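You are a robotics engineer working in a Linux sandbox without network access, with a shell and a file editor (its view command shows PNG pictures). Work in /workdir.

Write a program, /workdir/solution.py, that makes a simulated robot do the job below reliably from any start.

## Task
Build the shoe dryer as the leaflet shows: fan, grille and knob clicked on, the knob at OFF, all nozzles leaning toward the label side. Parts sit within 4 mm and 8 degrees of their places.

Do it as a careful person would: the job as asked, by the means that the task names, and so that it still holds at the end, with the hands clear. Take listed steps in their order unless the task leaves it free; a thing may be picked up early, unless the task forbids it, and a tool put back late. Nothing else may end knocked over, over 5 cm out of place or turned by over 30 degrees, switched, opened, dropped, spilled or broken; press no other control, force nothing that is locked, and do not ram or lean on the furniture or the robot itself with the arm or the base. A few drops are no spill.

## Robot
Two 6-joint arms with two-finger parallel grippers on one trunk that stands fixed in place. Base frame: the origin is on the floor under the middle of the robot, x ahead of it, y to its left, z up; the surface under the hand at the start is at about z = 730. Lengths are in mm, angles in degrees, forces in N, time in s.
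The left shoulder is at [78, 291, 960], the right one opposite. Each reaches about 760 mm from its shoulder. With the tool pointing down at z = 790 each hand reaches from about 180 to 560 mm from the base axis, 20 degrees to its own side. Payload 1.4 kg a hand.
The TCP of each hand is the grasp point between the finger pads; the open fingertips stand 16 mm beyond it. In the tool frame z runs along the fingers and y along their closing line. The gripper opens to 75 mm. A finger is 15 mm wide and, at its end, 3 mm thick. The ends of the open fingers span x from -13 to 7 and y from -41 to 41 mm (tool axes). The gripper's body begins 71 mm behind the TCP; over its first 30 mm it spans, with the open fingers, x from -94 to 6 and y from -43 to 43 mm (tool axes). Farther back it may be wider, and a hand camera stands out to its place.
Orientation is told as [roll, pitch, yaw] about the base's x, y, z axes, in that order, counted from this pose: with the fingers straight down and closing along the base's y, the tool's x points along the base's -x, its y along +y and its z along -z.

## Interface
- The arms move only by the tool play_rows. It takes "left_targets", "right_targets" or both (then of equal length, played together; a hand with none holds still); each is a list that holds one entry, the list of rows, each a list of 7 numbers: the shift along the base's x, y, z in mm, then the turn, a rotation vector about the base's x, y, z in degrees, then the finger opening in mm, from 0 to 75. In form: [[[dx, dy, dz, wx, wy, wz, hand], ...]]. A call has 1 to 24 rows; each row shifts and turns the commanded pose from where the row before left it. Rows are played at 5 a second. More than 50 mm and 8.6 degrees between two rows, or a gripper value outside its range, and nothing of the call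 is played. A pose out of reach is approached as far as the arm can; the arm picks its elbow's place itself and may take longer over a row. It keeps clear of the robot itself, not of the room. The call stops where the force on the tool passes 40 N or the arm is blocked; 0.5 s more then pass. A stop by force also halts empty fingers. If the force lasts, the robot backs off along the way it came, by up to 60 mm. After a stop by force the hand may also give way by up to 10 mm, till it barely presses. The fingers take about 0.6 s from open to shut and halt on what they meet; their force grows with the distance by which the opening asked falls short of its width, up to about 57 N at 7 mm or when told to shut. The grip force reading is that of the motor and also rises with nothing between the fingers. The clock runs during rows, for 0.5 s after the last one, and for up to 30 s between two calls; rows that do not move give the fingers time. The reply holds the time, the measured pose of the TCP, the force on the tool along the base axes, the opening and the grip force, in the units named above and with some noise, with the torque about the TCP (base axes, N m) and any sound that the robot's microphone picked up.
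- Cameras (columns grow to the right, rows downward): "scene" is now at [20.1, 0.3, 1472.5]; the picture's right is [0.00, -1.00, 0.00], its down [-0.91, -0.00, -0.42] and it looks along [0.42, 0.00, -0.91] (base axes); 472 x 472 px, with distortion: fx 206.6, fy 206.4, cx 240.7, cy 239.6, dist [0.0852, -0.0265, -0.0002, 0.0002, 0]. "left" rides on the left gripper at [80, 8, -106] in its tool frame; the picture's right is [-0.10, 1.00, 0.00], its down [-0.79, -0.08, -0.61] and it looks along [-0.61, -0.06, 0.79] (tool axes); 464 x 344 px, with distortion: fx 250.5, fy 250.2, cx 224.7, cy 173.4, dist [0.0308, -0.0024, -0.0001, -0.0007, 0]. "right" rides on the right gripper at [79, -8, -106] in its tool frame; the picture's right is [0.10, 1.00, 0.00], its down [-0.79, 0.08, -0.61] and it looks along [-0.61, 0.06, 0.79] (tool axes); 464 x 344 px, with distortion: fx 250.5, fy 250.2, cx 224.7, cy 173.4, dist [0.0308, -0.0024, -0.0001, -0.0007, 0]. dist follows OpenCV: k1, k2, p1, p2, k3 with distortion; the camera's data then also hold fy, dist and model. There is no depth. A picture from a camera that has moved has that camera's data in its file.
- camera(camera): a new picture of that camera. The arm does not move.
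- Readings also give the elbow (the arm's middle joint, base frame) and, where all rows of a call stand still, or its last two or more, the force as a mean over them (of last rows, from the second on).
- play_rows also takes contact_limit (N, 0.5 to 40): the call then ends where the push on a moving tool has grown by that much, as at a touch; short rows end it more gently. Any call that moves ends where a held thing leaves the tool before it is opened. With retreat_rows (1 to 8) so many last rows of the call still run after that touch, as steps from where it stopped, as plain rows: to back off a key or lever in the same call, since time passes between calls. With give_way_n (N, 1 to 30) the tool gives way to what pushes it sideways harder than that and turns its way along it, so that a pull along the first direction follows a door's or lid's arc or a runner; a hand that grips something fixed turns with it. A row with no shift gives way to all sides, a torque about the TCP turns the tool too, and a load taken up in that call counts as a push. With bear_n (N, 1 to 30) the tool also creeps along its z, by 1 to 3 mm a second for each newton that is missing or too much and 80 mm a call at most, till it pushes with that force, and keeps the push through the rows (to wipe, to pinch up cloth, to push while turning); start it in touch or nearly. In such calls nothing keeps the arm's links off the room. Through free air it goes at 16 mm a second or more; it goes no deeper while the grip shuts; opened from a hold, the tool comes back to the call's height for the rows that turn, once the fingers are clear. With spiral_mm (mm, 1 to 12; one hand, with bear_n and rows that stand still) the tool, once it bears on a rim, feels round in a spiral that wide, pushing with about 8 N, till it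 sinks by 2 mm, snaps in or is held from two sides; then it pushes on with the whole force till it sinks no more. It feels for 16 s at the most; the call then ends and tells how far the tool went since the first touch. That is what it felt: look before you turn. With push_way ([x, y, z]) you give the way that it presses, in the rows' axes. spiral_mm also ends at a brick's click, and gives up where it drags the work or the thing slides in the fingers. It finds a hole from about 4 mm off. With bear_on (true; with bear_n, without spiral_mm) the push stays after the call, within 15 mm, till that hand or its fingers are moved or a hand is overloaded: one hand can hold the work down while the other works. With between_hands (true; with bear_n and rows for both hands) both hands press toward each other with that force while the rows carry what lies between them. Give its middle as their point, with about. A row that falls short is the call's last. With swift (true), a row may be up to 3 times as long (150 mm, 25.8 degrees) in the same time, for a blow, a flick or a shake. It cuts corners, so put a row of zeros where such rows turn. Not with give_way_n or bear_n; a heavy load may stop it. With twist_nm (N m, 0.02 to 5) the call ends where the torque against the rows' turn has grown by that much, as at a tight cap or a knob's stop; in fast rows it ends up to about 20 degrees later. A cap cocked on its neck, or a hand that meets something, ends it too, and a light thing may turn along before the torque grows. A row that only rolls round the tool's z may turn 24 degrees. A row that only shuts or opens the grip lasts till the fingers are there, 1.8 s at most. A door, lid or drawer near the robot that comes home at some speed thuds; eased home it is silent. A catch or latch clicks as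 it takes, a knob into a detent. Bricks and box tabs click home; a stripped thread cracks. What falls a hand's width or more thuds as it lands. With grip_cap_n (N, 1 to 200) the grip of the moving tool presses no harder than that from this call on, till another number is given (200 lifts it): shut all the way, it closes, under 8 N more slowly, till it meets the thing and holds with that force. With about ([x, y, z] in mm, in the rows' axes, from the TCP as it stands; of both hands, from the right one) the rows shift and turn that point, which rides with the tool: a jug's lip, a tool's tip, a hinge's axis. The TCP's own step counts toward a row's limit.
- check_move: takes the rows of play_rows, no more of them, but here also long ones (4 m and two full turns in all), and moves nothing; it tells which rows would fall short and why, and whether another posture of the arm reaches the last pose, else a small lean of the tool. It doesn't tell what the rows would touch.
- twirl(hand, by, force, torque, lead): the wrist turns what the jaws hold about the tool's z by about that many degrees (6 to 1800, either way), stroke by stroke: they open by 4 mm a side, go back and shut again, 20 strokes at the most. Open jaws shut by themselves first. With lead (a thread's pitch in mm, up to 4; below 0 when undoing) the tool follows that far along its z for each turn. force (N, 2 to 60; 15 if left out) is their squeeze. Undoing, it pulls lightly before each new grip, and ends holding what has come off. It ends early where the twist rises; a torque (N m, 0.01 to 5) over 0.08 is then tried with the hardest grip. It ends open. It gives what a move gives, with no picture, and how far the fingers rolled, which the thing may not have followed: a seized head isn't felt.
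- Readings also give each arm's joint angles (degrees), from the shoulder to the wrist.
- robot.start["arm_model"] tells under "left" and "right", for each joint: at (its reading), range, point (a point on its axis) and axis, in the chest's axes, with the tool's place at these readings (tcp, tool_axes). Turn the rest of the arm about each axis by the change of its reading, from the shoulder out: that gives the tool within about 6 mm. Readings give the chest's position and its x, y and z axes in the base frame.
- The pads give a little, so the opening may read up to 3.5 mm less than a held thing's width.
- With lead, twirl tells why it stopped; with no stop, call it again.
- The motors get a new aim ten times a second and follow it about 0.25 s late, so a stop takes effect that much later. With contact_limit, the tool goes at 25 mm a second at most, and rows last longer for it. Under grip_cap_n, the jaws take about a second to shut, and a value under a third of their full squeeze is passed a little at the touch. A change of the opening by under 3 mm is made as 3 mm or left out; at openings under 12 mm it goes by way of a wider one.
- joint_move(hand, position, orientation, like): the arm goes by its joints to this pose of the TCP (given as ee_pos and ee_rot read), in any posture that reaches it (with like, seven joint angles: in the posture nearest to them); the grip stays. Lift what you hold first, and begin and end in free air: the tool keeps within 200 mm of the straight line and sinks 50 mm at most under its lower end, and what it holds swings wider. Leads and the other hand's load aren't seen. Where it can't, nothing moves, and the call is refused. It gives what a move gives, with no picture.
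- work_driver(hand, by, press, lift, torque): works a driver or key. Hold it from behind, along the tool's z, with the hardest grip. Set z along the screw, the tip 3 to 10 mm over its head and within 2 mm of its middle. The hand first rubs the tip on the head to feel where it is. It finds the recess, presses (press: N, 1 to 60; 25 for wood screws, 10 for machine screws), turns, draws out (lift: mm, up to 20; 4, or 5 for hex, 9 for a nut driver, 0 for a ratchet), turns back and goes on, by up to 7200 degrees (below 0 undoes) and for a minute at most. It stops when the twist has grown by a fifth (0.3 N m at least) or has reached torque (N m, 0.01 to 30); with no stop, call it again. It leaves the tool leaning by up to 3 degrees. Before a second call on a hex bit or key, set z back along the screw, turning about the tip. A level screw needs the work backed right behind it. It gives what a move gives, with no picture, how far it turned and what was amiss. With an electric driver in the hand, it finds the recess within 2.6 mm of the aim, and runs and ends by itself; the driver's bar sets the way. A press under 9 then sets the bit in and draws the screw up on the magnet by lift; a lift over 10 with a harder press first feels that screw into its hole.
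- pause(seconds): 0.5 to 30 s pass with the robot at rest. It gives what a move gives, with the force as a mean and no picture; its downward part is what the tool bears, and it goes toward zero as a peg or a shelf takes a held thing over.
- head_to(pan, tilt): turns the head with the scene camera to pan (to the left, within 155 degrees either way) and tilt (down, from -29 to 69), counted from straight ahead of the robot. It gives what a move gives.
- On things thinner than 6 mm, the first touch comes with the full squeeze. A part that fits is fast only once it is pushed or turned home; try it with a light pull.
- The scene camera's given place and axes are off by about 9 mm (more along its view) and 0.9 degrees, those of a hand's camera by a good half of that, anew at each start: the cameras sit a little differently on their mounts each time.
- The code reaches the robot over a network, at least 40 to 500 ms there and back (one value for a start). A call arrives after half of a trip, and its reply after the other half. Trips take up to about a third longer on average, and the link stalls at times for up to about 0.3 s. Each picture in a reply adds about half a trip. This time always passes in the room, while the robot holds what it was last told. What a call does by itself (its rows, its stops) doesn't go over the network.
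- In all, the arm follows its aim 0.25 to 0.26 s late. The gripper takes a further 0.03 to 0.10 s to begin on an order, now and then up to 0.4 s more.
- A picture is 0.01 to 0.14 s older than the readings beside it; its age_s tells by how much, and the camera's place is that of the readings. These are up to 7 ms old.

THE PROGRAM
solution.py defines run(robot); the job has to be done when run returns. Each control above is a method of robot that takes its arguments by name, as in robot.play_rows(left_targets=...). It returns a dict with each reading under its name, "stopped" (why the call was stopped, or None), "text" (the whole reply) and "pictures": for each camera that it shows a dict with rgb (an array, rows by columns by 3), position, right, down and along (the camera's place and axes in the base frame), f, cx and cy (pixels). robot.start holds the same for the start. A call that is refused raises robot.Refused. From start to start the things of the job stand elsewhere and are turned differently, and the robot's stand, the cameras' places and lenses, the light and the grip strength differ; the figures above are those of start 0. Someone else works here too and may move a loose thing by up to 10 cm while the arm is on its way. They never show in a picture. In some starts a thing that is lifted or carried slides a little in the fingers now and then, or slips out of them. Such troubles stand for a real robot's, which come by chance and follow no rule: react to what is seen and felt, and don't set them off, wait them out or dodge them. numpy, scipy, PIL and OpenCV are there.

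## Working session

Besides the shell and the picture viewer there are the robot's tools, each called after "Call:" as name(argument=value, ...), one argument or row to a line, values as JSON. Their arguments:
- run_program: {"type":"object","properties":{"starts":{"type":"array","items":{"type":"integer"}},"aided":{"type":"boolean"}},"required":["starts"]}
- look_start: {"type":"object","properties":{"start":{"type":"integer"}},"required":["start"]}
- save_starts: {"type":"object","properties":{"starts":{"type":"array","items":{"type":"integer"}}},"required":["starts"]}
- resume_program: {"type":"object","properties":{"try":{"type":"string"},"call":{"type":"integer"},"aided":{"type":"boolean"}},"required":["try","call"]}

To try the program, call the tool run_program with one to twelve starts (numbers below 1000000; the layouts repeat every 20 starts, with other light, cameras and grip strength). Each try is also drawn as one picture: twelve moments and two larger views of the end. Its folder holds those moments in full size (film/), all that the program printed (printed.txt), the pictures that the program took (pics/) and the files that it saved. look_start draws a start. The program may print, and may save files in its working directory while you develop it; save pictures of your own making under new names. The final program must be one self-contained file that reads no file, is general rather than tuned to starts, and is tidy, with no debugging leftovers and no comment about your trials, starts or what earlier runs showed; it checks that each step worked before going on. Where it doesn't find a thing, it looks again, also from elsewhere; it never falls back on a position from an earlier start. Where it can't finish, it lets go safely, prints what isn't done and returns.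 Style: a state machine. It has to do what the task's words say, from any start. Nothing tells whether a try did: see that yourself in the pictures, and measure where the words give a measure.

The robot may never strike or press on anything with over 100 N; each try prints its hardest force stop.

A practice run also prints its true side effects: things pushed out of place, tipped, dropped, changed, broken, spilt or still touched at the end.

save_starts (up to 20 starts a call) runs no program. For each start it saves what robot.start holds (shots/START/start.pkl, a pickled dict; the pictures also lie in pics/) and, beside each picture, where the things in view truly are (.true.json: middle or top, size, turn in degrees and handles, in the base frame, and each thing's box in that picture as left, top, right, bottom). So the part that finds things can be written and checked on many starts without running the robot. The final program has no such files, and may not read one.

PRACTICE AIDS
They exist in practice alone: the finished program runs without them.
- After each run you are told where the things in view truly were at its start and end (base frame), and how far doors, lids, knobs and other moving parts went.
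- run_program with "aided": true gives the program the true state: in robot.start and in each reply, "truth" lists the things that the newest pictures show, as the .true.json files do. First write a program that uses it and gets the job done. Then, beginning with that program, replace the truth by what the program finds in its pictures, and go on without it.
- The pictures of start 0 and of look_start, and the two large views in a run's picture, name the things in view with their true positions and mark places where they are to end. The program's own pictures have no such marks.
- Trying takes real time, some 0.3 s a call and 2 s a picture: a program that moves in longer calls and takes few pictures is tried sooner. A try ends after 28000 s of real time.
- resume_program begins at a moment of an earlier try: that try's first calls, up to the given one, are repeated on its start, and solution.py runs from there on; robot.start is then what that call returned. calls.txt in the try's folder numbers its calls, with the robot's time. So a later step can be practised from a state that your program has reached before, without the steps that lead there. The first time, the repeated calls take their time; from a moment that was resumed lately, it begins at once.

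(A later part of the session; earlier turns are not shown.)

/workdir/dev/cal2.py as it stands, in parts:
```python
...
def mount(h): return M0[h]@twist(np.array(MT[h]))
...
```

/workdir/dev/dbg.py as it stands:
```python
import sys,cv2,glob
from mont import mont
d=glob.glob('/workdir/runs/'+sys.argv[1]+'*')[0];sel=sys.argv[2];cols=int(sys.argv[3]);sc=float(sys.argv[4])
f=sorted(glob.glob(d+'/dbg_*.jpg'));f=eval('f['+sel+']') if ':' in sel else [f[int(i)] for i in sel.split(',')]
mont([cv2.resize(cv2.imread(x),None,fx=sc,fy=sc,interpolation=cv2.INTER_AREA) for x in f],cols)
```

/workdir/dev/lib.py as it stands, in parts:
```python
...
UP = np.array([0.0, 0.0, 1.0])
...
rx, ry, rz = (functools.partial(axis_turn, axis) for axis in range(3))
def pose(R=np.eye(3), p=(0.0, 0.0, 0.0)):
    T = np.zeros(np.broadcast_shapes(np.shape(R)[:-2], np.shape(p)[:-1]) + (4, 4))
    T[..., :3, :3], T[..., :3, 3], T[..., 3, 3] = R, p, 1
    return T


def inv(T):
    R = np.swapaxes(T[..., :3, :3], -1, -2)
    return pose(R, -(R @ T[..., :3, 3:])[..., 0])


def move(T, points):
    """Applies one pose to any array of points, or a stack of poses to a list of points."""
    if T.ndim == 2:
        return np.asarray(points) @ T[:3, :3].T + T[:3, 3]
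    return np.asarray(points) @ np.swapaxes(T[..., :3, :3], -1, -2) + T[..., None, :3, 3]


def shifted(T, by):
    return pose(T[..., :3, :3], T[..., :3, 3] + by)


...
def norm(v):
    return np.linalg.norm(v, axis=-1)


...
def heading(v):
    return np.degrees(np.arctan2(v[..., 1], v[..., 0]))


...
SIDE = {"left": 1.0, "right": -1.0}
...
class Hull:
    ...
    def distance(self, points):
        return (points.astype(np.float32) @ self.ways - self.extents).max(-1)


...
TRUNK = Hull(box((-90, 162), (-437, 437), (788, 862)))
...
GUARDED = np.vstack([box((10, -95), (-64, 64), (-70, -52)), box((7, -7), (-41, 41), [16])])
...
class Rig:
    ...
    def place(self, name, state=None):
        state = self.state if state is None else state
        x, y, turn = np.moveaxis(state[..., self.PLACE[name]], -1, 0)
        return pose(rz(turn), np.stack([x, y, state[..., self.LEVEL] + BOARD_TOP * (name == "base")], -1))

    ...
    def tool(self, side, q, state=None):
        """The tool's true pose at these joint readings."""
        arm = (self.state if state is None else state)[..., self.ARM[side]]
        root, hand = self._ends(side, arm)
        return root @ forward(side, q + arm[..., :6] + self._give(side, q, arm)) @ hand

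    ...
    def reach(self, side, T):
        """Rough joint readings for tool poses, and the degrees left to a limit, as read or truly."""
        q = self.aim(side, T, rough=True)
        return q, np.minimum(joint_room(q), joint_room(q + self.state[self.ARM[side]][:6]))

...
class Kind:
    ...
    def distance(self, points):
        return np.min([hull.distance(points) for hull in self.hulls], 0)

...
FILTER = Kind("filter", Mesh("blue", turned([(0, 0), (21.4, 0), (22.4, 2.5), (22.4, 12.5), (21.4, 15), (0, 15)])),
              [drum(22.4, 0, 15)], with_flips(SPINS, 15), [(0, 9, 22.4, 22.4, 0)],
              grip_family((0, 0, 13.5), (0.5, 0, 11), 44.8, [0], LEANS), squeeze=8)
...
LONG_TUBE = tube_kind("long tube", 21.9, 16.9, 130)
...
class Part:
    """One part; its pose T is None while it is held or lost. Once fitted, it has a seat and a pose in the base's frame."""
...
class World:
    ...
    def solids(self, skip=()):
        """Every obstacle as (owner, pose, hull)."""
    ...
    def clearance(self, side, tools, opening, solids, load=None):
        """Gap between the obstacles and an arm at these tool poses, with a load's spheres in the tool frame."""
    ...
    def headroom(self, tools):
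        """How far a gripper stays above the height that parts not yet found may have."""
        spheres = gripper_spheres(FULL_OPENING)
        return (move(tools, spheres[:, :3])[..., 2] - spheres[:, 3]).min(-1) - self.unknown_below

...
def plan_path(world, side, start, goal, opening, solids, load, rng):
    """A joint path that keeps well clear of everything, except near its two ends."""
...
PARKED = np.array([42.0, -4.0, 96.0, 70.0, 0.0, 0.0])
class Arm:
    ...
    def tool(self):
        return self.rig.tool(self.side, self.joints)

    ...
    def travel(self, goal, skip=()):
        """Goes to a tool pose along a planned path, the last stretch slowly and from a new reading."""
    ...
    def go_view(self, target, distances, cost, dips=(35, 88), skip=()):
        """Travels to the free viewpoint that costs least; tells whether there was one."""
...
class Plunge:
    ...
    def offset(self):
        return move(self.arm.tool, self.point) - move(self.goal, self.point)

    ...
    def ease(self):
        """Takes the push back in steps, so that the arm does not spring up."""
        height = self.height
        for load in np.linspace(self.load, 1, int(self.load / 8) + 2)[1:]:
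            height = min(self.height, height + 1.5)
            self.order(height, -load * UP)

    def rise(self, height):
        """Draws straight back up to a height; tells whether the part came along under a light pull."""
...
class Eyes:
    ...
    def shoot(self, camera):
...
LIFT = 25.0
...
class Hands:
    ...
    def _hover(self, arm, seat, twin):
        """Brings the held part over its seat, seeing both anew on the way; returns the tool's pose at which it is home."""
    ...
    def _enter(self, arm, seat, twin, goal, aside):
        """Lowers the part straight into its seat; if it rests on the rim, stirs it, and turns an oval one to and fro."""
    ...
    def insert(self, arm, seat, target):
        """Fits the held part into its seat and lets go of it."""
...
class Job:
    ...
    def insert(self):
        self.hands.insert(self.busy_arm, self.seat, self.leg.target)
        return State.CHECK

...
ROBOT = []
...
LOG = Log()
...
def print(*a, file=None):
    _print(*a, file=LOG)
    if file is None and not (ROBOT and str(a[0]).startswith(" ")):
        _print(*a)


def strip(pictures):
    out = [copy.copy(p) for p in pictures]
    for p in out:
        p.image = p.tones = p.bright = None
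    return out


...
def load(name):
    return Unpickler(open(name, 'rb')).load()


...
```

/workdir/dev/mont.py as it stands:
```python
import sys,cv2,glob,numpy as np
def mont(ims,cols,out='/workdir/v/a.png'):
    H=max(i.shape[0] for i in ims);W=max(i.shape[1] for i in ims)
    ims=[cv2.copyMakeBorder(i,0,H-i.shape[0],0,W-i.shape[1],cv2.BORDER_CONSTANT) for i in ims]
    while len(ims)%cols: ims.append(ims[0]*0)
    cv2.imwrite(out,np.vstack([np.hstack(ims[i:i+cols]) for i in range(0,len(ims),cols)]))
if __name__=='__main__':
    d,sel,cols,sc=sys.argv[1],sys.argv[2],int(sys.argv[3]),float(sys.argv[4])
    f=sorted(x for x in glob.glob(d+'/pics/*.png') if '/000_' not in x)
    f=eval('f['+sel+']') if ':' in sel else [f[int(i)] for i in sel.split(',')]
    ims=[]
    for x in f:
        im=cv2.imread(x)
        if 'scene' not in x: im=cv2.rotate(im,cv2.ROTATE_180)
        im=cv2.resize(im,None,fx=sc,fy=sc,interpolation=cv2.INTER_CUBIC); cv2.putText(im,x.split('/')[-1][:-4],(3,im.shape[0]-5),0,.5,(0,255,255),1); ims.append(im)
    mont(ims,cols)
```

```bash
cd /workdir; cat > dev/x5.py <<'EOF'
arm,seat,hands=job.busy_arm,job.seat,job.hands
target=job.leg.target
twin = inv(job.rig.place("base") @ seat.T) @ target
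def truth(label):
    t=ROBOT[0].last.get('truth')
    items={x['name']:x for x in t} if isinstance(t,list) else t
    T=arm.tool@arm.held.T
    print(label,'est',move(T,FILTER.centre).round(1),T[:3,2].round(2),'seat',move(job.rig.place('base')@seat.T,FILTER.centre).round(1),file=LOG)
    print('     ',[v for k,v in items.items() if 'filter' in k or 'base' in k],file=LOG)
def side_view(name):
    other=job.arms['right']
    pic=job.eyes.shoot('right')
    cv2.imwrite(name+'.png',pic.raw[...,::-1].astype(np.uint8))
    truth(name)
job.eyes.shoot(arm.side); truth('start')
arm.travel(shifted(target, (seat.depth + LIFT) * UP) @ inv(arm.held.T))
goal = hands._hover(arm, seat, twin); truth('hover')
other=job.arms['right']
spot=move(job.rig.place('base')@seat.T,(0,0,10))
job.world.parts.append(Part(LONG_TUBE)); job.world.parts[-1].T=pose(p=spot)
ok=other.go_view(spot,(200,260),lambda q,c: -norm(c[:,:3,3]-arm.tool[:3,3]+150*arm.tool[:3,2]),(10,25),['base',job.world.parts[-1]])
job.world.parts.pop()
print('view',ok,file=LOG)
side_view('side0')
for k,a in enumerate([(0,0),(1.7,0)]):
    view = rz(heading(goal[:3, :3] @ (arm.held.T - job.rig.mount[arm.side])[:3, 3]))
    p=hands._enter(arm, seat, twin, goal, view @ (*a, 0))
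    print('offset',p.offset.round(1),file=LOG)
    side_view('side%d'%(k+1))
    p.ease();p.rise(seat.depth+8)
    goal = hands._hover(arm, seat, twin); truth('hover')
EOF
echo "047_start56/state265.pkl x5.py" > dev/resume.txt
cat > dev/t77.py <<'EOF'
import lib,sys
from lib import *
job=lib.load('/workdir/runs/'+sys.argv[1]);w=job.world
for side,arm in job.arms.items():
    q=arm.joints;T=arm.tool
    print(side,q.round(1),T[:3,3].round(),T[:3,2].round(2),arm.opening)
    own=sorted((round(float(w.clearance(side,T[None],arm.opening,[s])[0]),1),s[0] if isinstance(s[0],str) else s[0].kind.name) for s in w.solids())
    print('  ',own[:5],'floor',w.clearance(side,T[None],arm.opening,[]),'guard',TRUNK.distance(move(T,GUARDED)).min(), 'head',w.headroom(T[None]))
    goal=PARKED*[SIDE[side],1,1,1,1,1]
    import time;t=time.time()
    r=[plan_path(w,side,q,goal,arm.opening,w.solids(),None,np.random.default_rng(k)) for k in range(int(sys.argv[2]))]
    print('  ',[None if p is None else len(p) for p in r],round(time.time()-t,1))
    for name,d in (('up',UP),('back',-T[:3,2])):
        tools=shifted(T,np.arange(0,130,15)[:,None]*d)
        print('  ',name,w.clearance(side,tools,arm.opening,w.solids()).round(),w.rig.reach(side,tools)[1].round())
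EOF
cd dev; python3 t77.py 047_start56/state1257.pkl 3
```

```text
left [-28.1  49.1  49.4  77.   -9.5 -62.7] [485.  89. 911.] [-0.01 -0.19 -0.98] 39.0
   [(1.3, 'long tube'), (57.9, 'trunk'), (60.0, 'base'), (60.0, 'board'), (60.0, 'board')] floor [60.] guard 258.99393 head [893.89]
   [None, None, None] 26.3
   up [ 1.  1.  9. 24. 39. 54. 58. 58. 58.] [ 11.   7.   2.  -3. -20. -20. -20. -20. -20.]
   back [ 1.  1. 10. 23. 38. 53. 57. 57. 57.] [ 11.   7.   3.  -1.  -7. -20. -20. -20. -20.]
right [-41.8  -4.4  96.1  70.4  -0.   -0.3] [ 273. -485. 1035.] [ 0.27 -0.17 -0.95] 32.8
   [(60.0, 'base'), (60.0, 'board'), (60.0, 'board'), (60.0, 'board'), (60.0, 'board')] floor [60.] guard 179.88965 head [1014.37]
   [2, 2, 2] 0.0
   up [60. 60. 60. 60. 60. 60. 60. 60. 60.] [ 17.  14.  10.   7.   3.  -1.  -5.  -9. -14.]
   back [60. 60. 60. 60. 60. 60. 60. 60. 60.] [ 17.  14.  11.   7.   4.   0.  -4.  -8. -12.]
```

Call:
resume_program(
  try="047_start56",
  call=265,
  aided=true,
)

```text
start 56: the program ran to its end; ended at 628 s after 75 calls; force stops 0; side effects: dryer filter is still touched; picture: runs/048_start56/film.png
truly, at the start (base frame, mm): white dryer base middle [435.0, 20.0, 775.0], turned -90.0 degrees; blue air filter middle [211.0, 257.0, 745.0], turned -43.0 degrees; short air tube middle [473.0, 281.0, 777.0], turned 91.0 degrees; small orange nozzle middle [295.0, 198.0, 771.0], turned -52.0 degrees; short air tube middle [598.0, -298.0, 743.0], turned 94.0 degrees; small orange nozzle middle [426.0, -227.0, 771.0], turned -177.0 degrees; long air tube middle [514.0, 400.0, 805.0], turned 11.0 degrees; large orange nozzle middle [314.0, 313.0, 763.0], turned 153.0 degrees; long air tube middle [465.0, -480.0, 746.0],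 turned -176.0 degrees; large orange nozzle middle [292.0, -285.0, 757.0], turned -36.0 degrees; black fan rotor middle [399.0, 294.0, 754.0], turned -32.0 degrees; grey fan grille middle [210.0, -77.0, 747.0], turned 157.0 degrees; black timer knob middle [252.0, -161.0, 748.0], turned 140.0 degrees; brown work board middle [380.0, 20.0, 744.0], turned -90.0 degrees
truly, at the end (base frame, mm): white dryer base middle [435.0, 20.0, 775.0], turned -90.0 degrees; blue air filter middle [403.0, 51.0, 819.0], turned -13.0 degrees; short air tube middle [473.0, 281.0, 777.0], turned 91.0 degrees; small orange nozzle middle [295.0, 198.0, 771.0], turned -52.0 degrees; short air tube middle [598.0, -298.0, 743.0], turned 94.0 degrees; small orange nozzle middle [427.0, -227.0, 771.0], turned -177.0 degrees; long air tube middle [514.0, 400.0, 805.0], turned 11.0 degrees; large orange nozzle middle [314.0, 313.0, 763.0], turned 153.0 degrees; long air tube middle [465.0, -480.0, 746.0], turned -176.0 degrees; large orange nozzle middle [292.0, -285.0, 757.0], turned -36.0 degrees; black fan rotor middle [397.0, 52.0, 784.0], turned -61.0 degrees; grey fan grille middle [210.0, -77.0, 747.0], turned 157.0 degrees; brown work board middle [380.0, 20.0, 744.0], turned -90.0 degrees; dryer leaflet middle [763.0, 23.0, 863.0], turned -87.0 degrees
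```

```bash
cd /workdir; : > dev/resume.txt; grep -v "creep\|order\|seen\|servo\|stir\|shot" runs/048_start56/log.txt | cut -c1-420; python3 - <<'EOF'
import cv2,sys
sys.path.insert(0,'dev')
from mont import mont
ims=[cv2.resize(cv2.rotate(cv2.imread(f'/workdir/runs/048_start56/side{k}.png'),cv2.ROTATE_180)[40:260,120:360],None,fx=2.5,fy=2.5,interpolation=cv2.INTER_CUBIC) for k in range(3)]
mont(ims,3)
EOF
```

```text
start est [212.7 255.7 773.4] [-0.32 -0.02  0.95] seat [401.1  52.1 808.4]
      [{'name': 'white dryer base', 'centre': [435.0, 20.0, 775.0], 'size': [280.0, 170.0, 71.0], 'yaw': -90.0, 'tilt': 0, 'foot_top_z': [740.0, 811.0]}, {'name': 'blue air filter', 'centre': [211.0, 256.0, 770.0], 'size': [45.0, 45.0, 15.0], 'yaw': -43.0, 'tilt': 21, 'foot_top_z': [752.0, 789.0]}]
    hold [(61, 70)] [ 1.6  0.  -2.5  0.1 -0.4  0. ] -0.62
    base [(True, 'base', 198, 0.77, 3.68, 2.58)]
hover est [400.1  53.5 841. ] [-0.   -0.01  1.  ] seat [400.7  51.7 808.4]
      [{'name': 'white dryer base', 'centre': [435.0, 20.0, 775.0], 'size': [280.0, 170.0, 71.0], 'yaw': -90.0, 'tilt': 0, 'foot_top_z': [740.0, 811.0]}, {'name': 'blue air filter', 'centre': [397.0, 55.0, 836.0], 'size': [45.0, 45.0, 15.0], 'yaw': -12.0, 'tilt': 2, 'foot_top_z': [827.0, 844.0]}]
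view True
side0 est [400.1  53.5 841. ] [-0.   -0.01  1.  ] seat [400.7  51.7 808.4]
      [{'name': 'white dryer base', 'centre': [435.0, 20.0, 775.0], 'size': [280.0, 170.0, 71.0], 'yaw': -90.0, 'tilt': 0, 'foot_top_z': [740.0, 811.0]}, {'name': 'blue air filter', 'centre': [398.0, 54.0, 836.0], 'size': [45.0, 45.0, 15.0], 'yaw': -12.0, 'tilt': 2, 'foot_top_z': [827.0, 844.0]}]
offset [-0.   0.3  3.7]
side1 est [401.7  53.8 812.5] [0.01 0.   1.  ] seat [400.7  51.7 808.4]
      [{'name': 'white dryer base', 'centre': [435.0, 20.0, 775.0], 'size': [280.0, 170.0, 71.0], 'yaw': -90.0, 'tilt': 0, 'foot_top_z': [740.0, 811.0]}, {'name': 'blue air filter', 'centre': [397.0, 53.0, 809.0], 'size': [45.0, 45.0, 15.0], 'yaw': -11.0, 'tilt': 2, 'foot_top_z': [801.0, 817.0]}]
    hold [(63, 70)] [ 0.5  0.1 -0.5  0.  -0.5  0. ] -0.65
    base [(True, 'base', 188, 0.73, 19.79, 1.36)]
hover est [400.8  53.4 824.9] [0.01 0.   1.  ] seat [400.7  52.1 808.4]
      [{'name': 'white dryer base', 'centre': [435.0, 20.0, 775.0], 'size': [280.0, 170.0, 71.0], 'yaw': -90.0, 'tilt': 0, 'foot_top_z': [740.0, 811.0]}, {'name': 'blue air filter', 'centre': [398.0, 54.0, 819.0], 'size': [45.0, 45.0, 15.0], 'yaw': -12.0, 'tilt': 2, 'foot_top_z': [810.0, 827.0]}]
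offset [0.3 0.7 4.6]
side2 est [402.7  52.8 812.9] [ 0.01 -0.01  1.  ] seat [400.7  52.1 808.4]
      [{'name': 'white dryer base', 'centre': [435.0, 20.0, 775.0], 'size': [280.0, 170.0, 71.0], 'yaw': -90.0, 'tilt': 0, 'foot_top_z': [740.0, 811.0]}, {'name': 'blue air filter', 'centre': [398.0, 53.0, 809.0], 'size': [45.0, 45.0, 15.0], 'yaw': -14.0, 'tilt': 16, 'foot_top_z': [793.0, 824.0]}]
    hold [(56, 71), (56, 71)] [-0.1  0.1  2.2 -0.  -0.  -0. ] -0.54
    base [(True, 'base', 191, 0.73, 0.43, 1.48)]
hover est [405.1  50.2 823.3] [ 0.01 -0.01  1.  ] seat [400.7  52.  808.4]
      [{'name': 'white dryer base', 'centre': [435.0, 20.0, 775.0], 'size': [280.0, 170.0, 71.0], 'yaw': -90.0, 'tilt': 0, 'foot_top_z': [740.0, 811.0]}, {'name': 'blue air filter', 'centre': [403.0, 51.0, 819.0], 'size': [45.0, 45.0, 15.0], 'yaw': -13.0, 'tilt': 17, 'foot_top_z': [803.0, 835.0]}]
```

View /workdir/v/a.png

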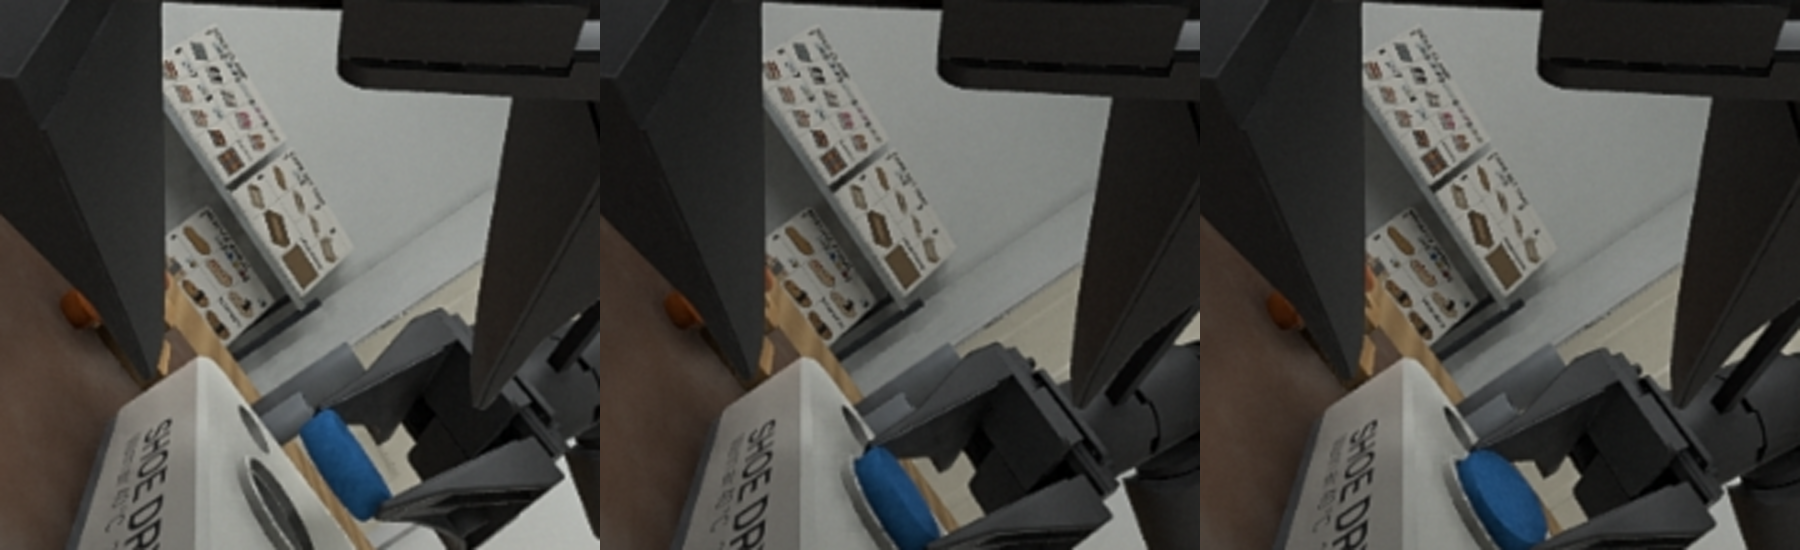

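```bash
cd /workdir; sed -n '1421,1545p' runs/047_start56/log.txt | grep -v "creep\|order\|stir" | cut -c1-200; grep -n "def learn" -A 42 src/i_eyes.py
```

```text
1257 CHOOSE 2111.5
   long tube [(4.8, [('right', [465.0, -414.0, 748.0], 30), ('right', [483.0, -32.0, 785.0], 60)])]
1261 PICK 2150.2
    refit long tube True 148 0.98 [-1.1  0.2  0.1  0.1  0.  -0.1] 0.28
    shot 100 long tube
    refit long tube True 134 0.87 [-1.2 -1.5  1.  -0.7  0.  -0.3] 0.1
    shot 101 long tube
    before [-0.6 -0.3 -1.   0.5 -0.3 -0.4]
    width 42.0 43.8 [-1.5 -0.2 -0.6  0.5 -0.3 -0.5]
    hold [(71, 74)] [ 0.9  0.  -0.3 -0.7 -0.1 -1. ] 0.01
1279 CARRY 2177.2
   carry [(2.8, [('right', [483.0, -32.0, 785.0], 60), ('right', [483.0, -32.0, 785.0], 60)])]
1279 INSERT 2177.2
    hold [(52, 74), (51, 74)] [ 0.1 -0.   0.1 -0.  -0.1  0.1] -0.19
INSERT: the base is not where it was
1282 RECOVER 2184.2
    hold [(53, 73), (53, 73)] [-0.   0.   0.4  0.2 -0.5 -0. ] -0.11
1283 CARRY 2184.2
   carry [(6.7, [('right', [483.0, -32.0, 785.0], 59), ('right', [483.0, -32.0, 785.0], 59)])]
1283 INSERT 2184.2
    hold [(56, 73), (56, 73)] [ 0.  -0.   0.1 -0.   0.3  0.1] -0.12
    base [(False, 'base', 60, 0.34, 3.44, 8.61), (True, 'base', 62, 0.52, 2.89, 11.62)]
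    seen 67 0.47 [-0.1 -0.1  0.1 -0.2 -0.  -0. ]
    shot 102 hover
    hold [(67, 73)] [-0.1  0.   0.  -0.   0.2 -0.1] -0.17
    base [(True, 'base', 71, 0.47, 1.94, 2.85)]
    seen 71 0.5 [-0.1 -0.9 -0.2 -0.   0.  -0.1]
    shot 103 hover
    seen 101 0.17 [ 0.1 -0.6 -0.3  0.1  0.  -0.1]
    shot 104 hover
    servo [ 0.3 -0.8 20. ]
    seen 100 0.18 [-0.1 -1.1 -0.7  0.2 -0.2 -0.2]
    shot 105 hover
    servo [ 0.4 -0.2 19.9]
   try (0, 0) False [ 0.8 -0.1 14.2] 7.0
    hold [(53, 73), (53, 73)] [ 0.1  0.   0.1  0.  -0.1 -0.1] -0.2
INSERT: the base is not where it was
1334 RECOVER 2272.7
    hold [(50, 73), (55, 73)] [-0.1  0.   0.4 -0.   0.  -0. ] -0.13
1335 CARRY 2272.7
   carry [(8.0, [('right', [490.0, -27.0, 785.0], 60), ('right', [444.0, -350.0, 741.0], 60), ('right', [444.0, -350.0, 741.0], 20), ('right', [490.0, -27.0, 785.0], 20)])]
1335 PUT_DOWN 2272.7
    hold [(45, 73), (45, 73)] [-0.3 -0.  -0.1 -0.  -0.2  0. ] -0.01
    refit long tube True 148 0.93 [ 1.6 -1.5  0.5 -0.2 -0.1  0.7] -0.18
    shot 106 long tube
1359 CHOOSE 2309.9
   short tube [(22.0, [('right', [564.0, -301.0, 745.0], 20), ('right', [274.0, 6.0, 755.0], 20), ('right', [274.0, 6.0, 755.0], 30), ('right', [401.0, -84.0, 785.0], 60)]), (17.2, [('right', [564.0, 
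1362 PICK 2316.3
    refit short tube True 113 0.95 [-1.  -1.   0.1  0.2  0.4 -0.2] -0.16
    shot 107 short tube
46:    def learn(self, picture, names=("base", "board"), more=()):
47-        """Updates the calibration from the fixtures in a picture; tells for each whether it fitted."""
48-        self.rig.drift(picture)
49-        results = {}
50-        for name in names:
51-            results[name] = self.rig.observe(picture, name, [*self.screens(picture, [name]), *more], self.rng)
52-            picture.T = self.rig.camera(picture)
53-            self.world.carry_fitted()
54-            if results[name] is not None: picture.notes = getattr(picture, 'notes', []) + [(results[name], *self.rig.note)]  # DEV
55-        return results
56-
57-    def fit_loose(self, kind, T, pictures, resting=True):
58-        """Fits a part near T, as a rule at rest on the ground, to the nearest pictures that show it; returns how well, and its pose."""
59-        views = []
60-        for picture in sorted(pictures, key=lambda picture: norm(picture.T[:3, 3] - T[:3, 3])):
61-            screens = self.screens(picture)
62-            if len(views) < 5 and coverage(picture, kind, T, screens)[0] > 0.45:
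63-                views.append((picture, inv(picture.T), screens, 0.8))
64-        if not views:
65-            return 0.0, T
66-        fit = Fit(views, kind.meshes, T, spread_in_room(T, kind.centre, 6, 6, 4, 10, 10, 12), rough=True)
67-        rest, askew = kind.nearest_rest(fit.T)
68-        rest = self.world.grounded(kind, rest)
69-        if askew < 12 and abs(rest[2, 3] - fit.T[2, 3]) < 6:
70-            flat = Fit(views, kind.meshes, rest, spread_in_room(rest, kind.centre, 3, 3, 0.8, 0.5, 0.5, 6), (3, 2, 2), rough=True)
71-            fit = flat if flat.quality > fit.quality - 0.05 else fit
72-        share = np.mean([coverage(picture, kind, fit.T, screens)[1] for picture, _, screens, _ in views])
73-        likely = self.world.likelihood(kind, fit.T) if resting else 1
74-        return fit.quality * ramp(share, 0.35, 0.75) * ramp(fit.count, 0, 50) * likely, fit.T
75-
76-    def refit(self, picture, part, *doubt):
77-        """Fits a part anew where it should be, within shifts and turns along the room's axes.
78-
79-        Tells whether it is there; None means that the picture does not show the place.
80-        """
81-        kind, screens, back = part.kind, self.screens(picture, [part]), inv(picture.T)
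82-        if coverage(picture, kind, part.T, screens)[0] < 0.15:
83-            print('    refit hidden', kind.name, file=LOG)  # DEV
84-            return None
85-        doubt, views = spread_in_room(part.T, kind.centre, *doubt), [(picture, back, screens, 0.01)]
86-        rough = scant(picture, kind.meshes, back @ part.T)
87-        fit = Fit(views, kind.meshes, part.T, doubt, rough=rough)
88-        if fit.quality < 0.65:
```

```bash
cd /workdir; python3 dev/dbg.py 047_start56 102,104 2 1.0; grep -n "def observe" -A 45 src/e_rig.py
```

```text
134:    def observe(self, picture, name, others, rng):
135-        """Learns from a fixture in a picture. Tells whether it was where expected, or None if out of view."""
136-        states = self.state + np.vstack([np.zeros(self.SIZE), 0.01 * np.eye(self.SIZE)])
137-        seen = inv(self.camera(picture, states)) @ self.place(name, states)
138-        slopes = untwist(inv(seen[0]) @ seen[1:]).T / 0.01
139-        coarse = 3 if picture.camera == "scene" or name == "leaflet" else 1
140-        meshes, T = FIXTURES[name].meshes, seen[0]
141-        sample = Match(picture, meshes[:1], T, 2, others, spacing=6)
142-        if len(sample.points) < 20:
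143-            return None
144-        noise = spread_about(sample.points.mean(0), *coarse * np.array([0.3, 0.3, 0.4, 0.1, 0.1, 0.07]))
145-        doubt = slopes @ self.doubt @ slopes.T + noise
146-        pull = sample.slopes(T)
147-        blur = np.sqrt(np.percentile(dot(pull @ doubt, pull), 90))
148-        start = search_pose(picture, meshes[:1], T, 2 * doubt, rng) if blur > 1.5 else T
149-        fit = Fit([(picture, np.eye(4), others, 0.01)], meshes, start, doubt, (6, 4, 3, 2, 2), T)
150-        change = untwist(inv(T) @ fit.T)
151-        surprise = change @ np.linalg.solve(doubt, change)
152-        self.note = name, fit.count, *np.round([fit.quality, surprise, blur], 2).tolist()  # DEV
153-        if fit.count < 30:
154-            return None
155-        if fit.quality < 0.45 or surprise > 45:
156-            return False
157-        gain = self.doubt @ slopes.T @ np.linalg.inv(doubt)
158-        self.state += gain @ change
159-        self.doubt -= gain @ (doubt - fit.doubt) @ gain.T
160-        self.doubt = (self.doubt + self.doubt.T) / 2
161-        return True
162-
163-
164-# ---------------------------------------------------------------- the table seen from above
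165-
166-PLAN_STEP = 4.0
167-PLAN_X = np.arange(100, 1000, PLAN_STEP)
168-PLAN_Y = np.arange(-760, 760, PLAN_STEP)
169-
170-
171-def plan_points(z):
172-    x, y = np.meshgrid(PLAN_X, PLAN_Y, indexing="ij")
173-    return np.dstack([x, y, z + 0 * x])
174-
175-
176-def search_plan(picture, tone, z, patches, turns):
177-    """Place and heading at which weighted level polygons suit a tone of the picture best."""
178-    uv = picture.project(plan_points(z))
179-    plan = ((picture.sample(tone, uv) - 0.5) * picture.sees(uv)).astype(np.float32)
```

View /workdir/v/a.png

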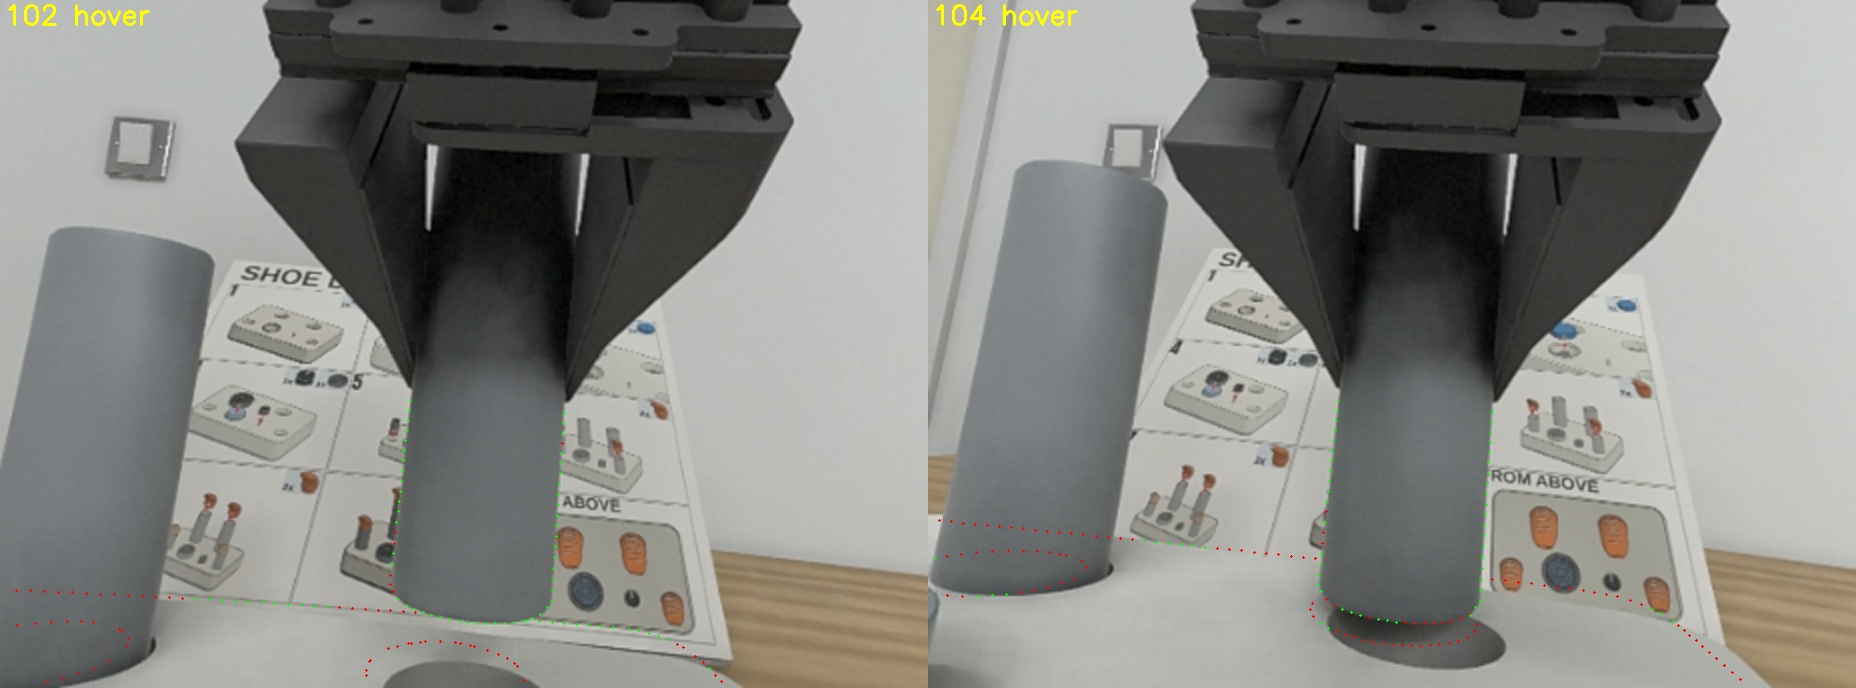

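```bash
cd /workdir; grep -H "base \[(False" runs/04[1-9]*/log.txt | cut -c6-150; echo; grep -h "    base \[(True" runs/04[4-7]*/log.txt | python3 -c "
import sys,numpy as np
R=np.array([eval(l.strip()[5:])[-1][2:] for l in sys.stdin])
print(len(R)); print('count',np.percentile(R[:,0],[0,1,5,50]),'quality',np.percentile(R[:,1],[0,1,5,25,50]),'blur',np.percentile(R[:,3],[50,95,99,100]))
print(R[R[:,1]<.58])"; grep -c "base None" runs/04[4-7]*/log.txt | tr '\n' ' '; grep -H "base lost" runs/04*/log.txt | cut -c1-200; grep -n "def find_base" -A 14 src/i_eyes.py; grep -n "def loosen" -A 8 src/e_rig.py
```

```text
044_start26/log.txt:    base [(False, 'base', 227, 0.74, 49.67, 2.07), (True, 'base', 223, 0.82, 2.23, 10.45)]
047_start56/log.txt:    base [(False, 'base', 60, 0.34, 3.44, 8.61), (True, 'base', 62, 0.52, 2.89, 11.62)]

247
count [ 42.   43.   67.3 164. ] quality [0.47   0.6446 0.71   0.86   0.93  ] blur [2.37   3.067  3.5916 3.73  ]
[[233.     0.5    3.07   3.47]
 [ 71.     0.47   1.94   2.85]]
runs/044_start22/log.txt:2 runs/044_start26/log.txt:2 runs/044_start30/log.txt:1 runs/044_start31/log.txt:1 runs/044_start33/log.txt:2 runs/044_start37/log.txt:2 runs/045_start25/log.txt:0 runs/045_start32/log.txt:2 runs/045_start34/log.txt:1 runs/045_start35/log.txt:0 runs/045_start38/log.txt:0 runs/045_start39/log.txt:1 runs/046_start25/log.txt:2 runs/047_start24/log.txt:2 runs/047_start29/log.txt:2 runs/047_start38/log.txt:1 runs/047_start45/log.txt:2 runs/047_start47/log.txt:2 runs/047_start56/log.txt:0 163:    def find_base(self, picture):
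164-        """Finds the base anew in a picture of the scene camera, unless it turns out to be where it was."""
165-        state, doubt = self.rig.state.copy(), self.rig.doubt.copy()
166-        self.rig.put("base", search_base(picture, self.rig.level))
167-        self.world.carry_fitted()
168-        if not self.learn(picture, ["base"])["base"]:
169-            self.rig.state, self.rig.doubt = state, doubt
170-            self.world.carry_fitted()
171-
172-    def scan(self, targets, wanted=3):
173-        """Near pictures that show each target from several directions."""
174-        pictures, ways = [], [[] for _ in targets]
175-
176-        def novelty(i, eyes):
177-            return np.min([*(angle_between(eyes - targets[i], way) for way in ways[i]), np.full(len(eyes), 50)], 0)
48:    def loosen(self, name, shift):
49-        """Allows for a fixture having been nudged by about so many mm."""
50-        where = self.PLACE[name]
51-        self.doubt[where, where] += spread(shift, shift, shift / 2.5)
52-
53-    @property
54-    def level(self):
55-        return self.state[self.LEVEL]
56-
```

```bash
cd /workdir/dev; cat t22.py | head -30; (time python3 t22.py 0 1 2 3 4 5 6 8 16 > /tmp/t22_before.txt 2>&1) 2>&1 | grep real; head -14 /tmp/t22_before.txt | cut -c1-200; nproc
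```

```text
from t14 import *
import time,os
KN={'black fan rotor':FAN,'blue air filter':FILTER,'grey fan grille':GRILLE,'black timer knob':KNOB,'short air tube':SHORT_TUBE,'long air tube':LONG_TUBE,'small orange nozzle':SMALL_NOZZLE,'large orange nozzle':LARGE_NOZZLE}
def fake(s):
    rig=Rig(pickle.load(open(f'/workdir/shots/{s%20}/start.pkl','rb')));w=World(rig);w.unknown_below=0;th=truth(s)
    for t in [t for t in truth(s%20+0) if 'board' in t['name']]+th:
        for n in ('base','board'):
            if n in t['name']: rig.put(n,[*t['centre'][:2],t['yaw']])
    rig.put('leaflet',[rig.place('board')[0,3]+260,rig.place('board')[1,3],0])
    for t in th:
        if t['name'] in KN:
            k=KN[t['name']];p=Part(k);r=min(k.rests,key=lambda r:abs(angle_between(r[:3,2],UP)-t['tilt']));T=pose(rz(t['yaw']))@r
            T=shifted(T,t['centre']-move(T,k.centre));v=move(T,k.verts);T[2,3]+=(w.ground(v)-v[:,2]).max();p.T=T;p.tilt=t['tilt'];w.parts.append(p)
    return w
if __name__=='__main__':
  for s in map(int,sys.argv[1:]):
    w=fake(s);B=w.rig.place('base');print('layout',s)
    for step in leaflet_steps():
        for seat in step:
            c=[p for p in w.parts if p.kind is seat.kind and p.fitted is None]
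            if not c: continue
            p=min(c,key=lambda p:abs(p.centre[1]-(B@seat.T)[1,3]));t=time.time();leg=next_leg(w,p,B@seat.T,seat.depth,None,())
            if leg is None or leg.cost>float(os.environ.get('C',7)) or len(CHAINS)>1: print('  ',seat.kind.name,p.tilt,CHAINS,round(time.time()-t,1))
            p.T=B@seat.T;p.fitted=seat.T
real	1m37.791s
layout 0
   small nozzle 66 [(11.5, [('left', [434.0, 309.0, 748.0], 16), ('left', [490.0, 434.0, 740.0], 50), ('left', [490.0, 434.0, 740.0], 0), ('left', [445.0, 178.0, 845.0], 0)])] 2.1
   large nozzle 62 [(8.9, [('right', [439.0, -359.0, 740.0], 33), ('right', [330.0, -30.0, 740.0], 30), ('left', [330.0, -30.0, 740.0], 40), ('left', [530.0, 15.0, 900.0], 40)])] 1.1
layout 1
   large nozzle 0 [(8.4, [('left', [406.0, 439.0, 740.0], 0), ('left', [282.0, 177.0, 740.0], 0), ('left', [282.0, 177.0, 740.0], 20), ('left', [483.0, 88.0, 900.0], 20)])] 1.0
layout 2
   fan 29 [(8.4, [('left', [211.0, 104.0, 740.0], 5), ('left', [320.0, 200.0, 740.0], 5), ('right', [320.0, 200.0, 740.0], 25), ('right', [476.0, 42.0, 770.0], 25)])] 1.2
   long tube 90 [(9.0, [('right', [329.0, -379.0, 747.0], 30), ('right', [320.0, 200.0, 740.0], 60), ('left', [320.0, 200.0, 740.0], 10), ('left', [422.0, 150.0, 784.0], 10)])] 0.8
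   short tube 90 [(9.9, [('right', [636.0, -194.0, 743.0], 40), ('right', [260.0, -300.0, 740.0], 50), ('right', [260.0, -300.0, 740.0], 10), ('right', [456.0, -31.0, 784.0], 10)])] 1.9
   small nozzle 0 [(8.1, [('right', [408.0, -175.0, 740.0], 0), ('right', [279.0, -55.0, 740.0], 0), ('left', [279.0, -55.0, 740.0], 30), ('left', [456.0, -31.0, 845.0], 30)])] 1.3
   large nozzle 0 [(8.2, [('left', [433.0, 428.0, 740.0], 0), ('left', [443.0, 431.0, 740.0], 0), ('left', [443.0, 431.0, 740.0], 10), ('left', [422.0, 150.0, 900.0], 10)])] 1.1
layout 3
   large nozzle 67 [(10.2, [('right', [482.0, -348.0, 759.0], 43), ('right', [349.0, -112.0, 740.0], 20), ('right', [349.0, -112.0, 740.0], 40), ('right', [583.0, -103.0, 900.0], 40)])] 0.9
layout 4
2
```

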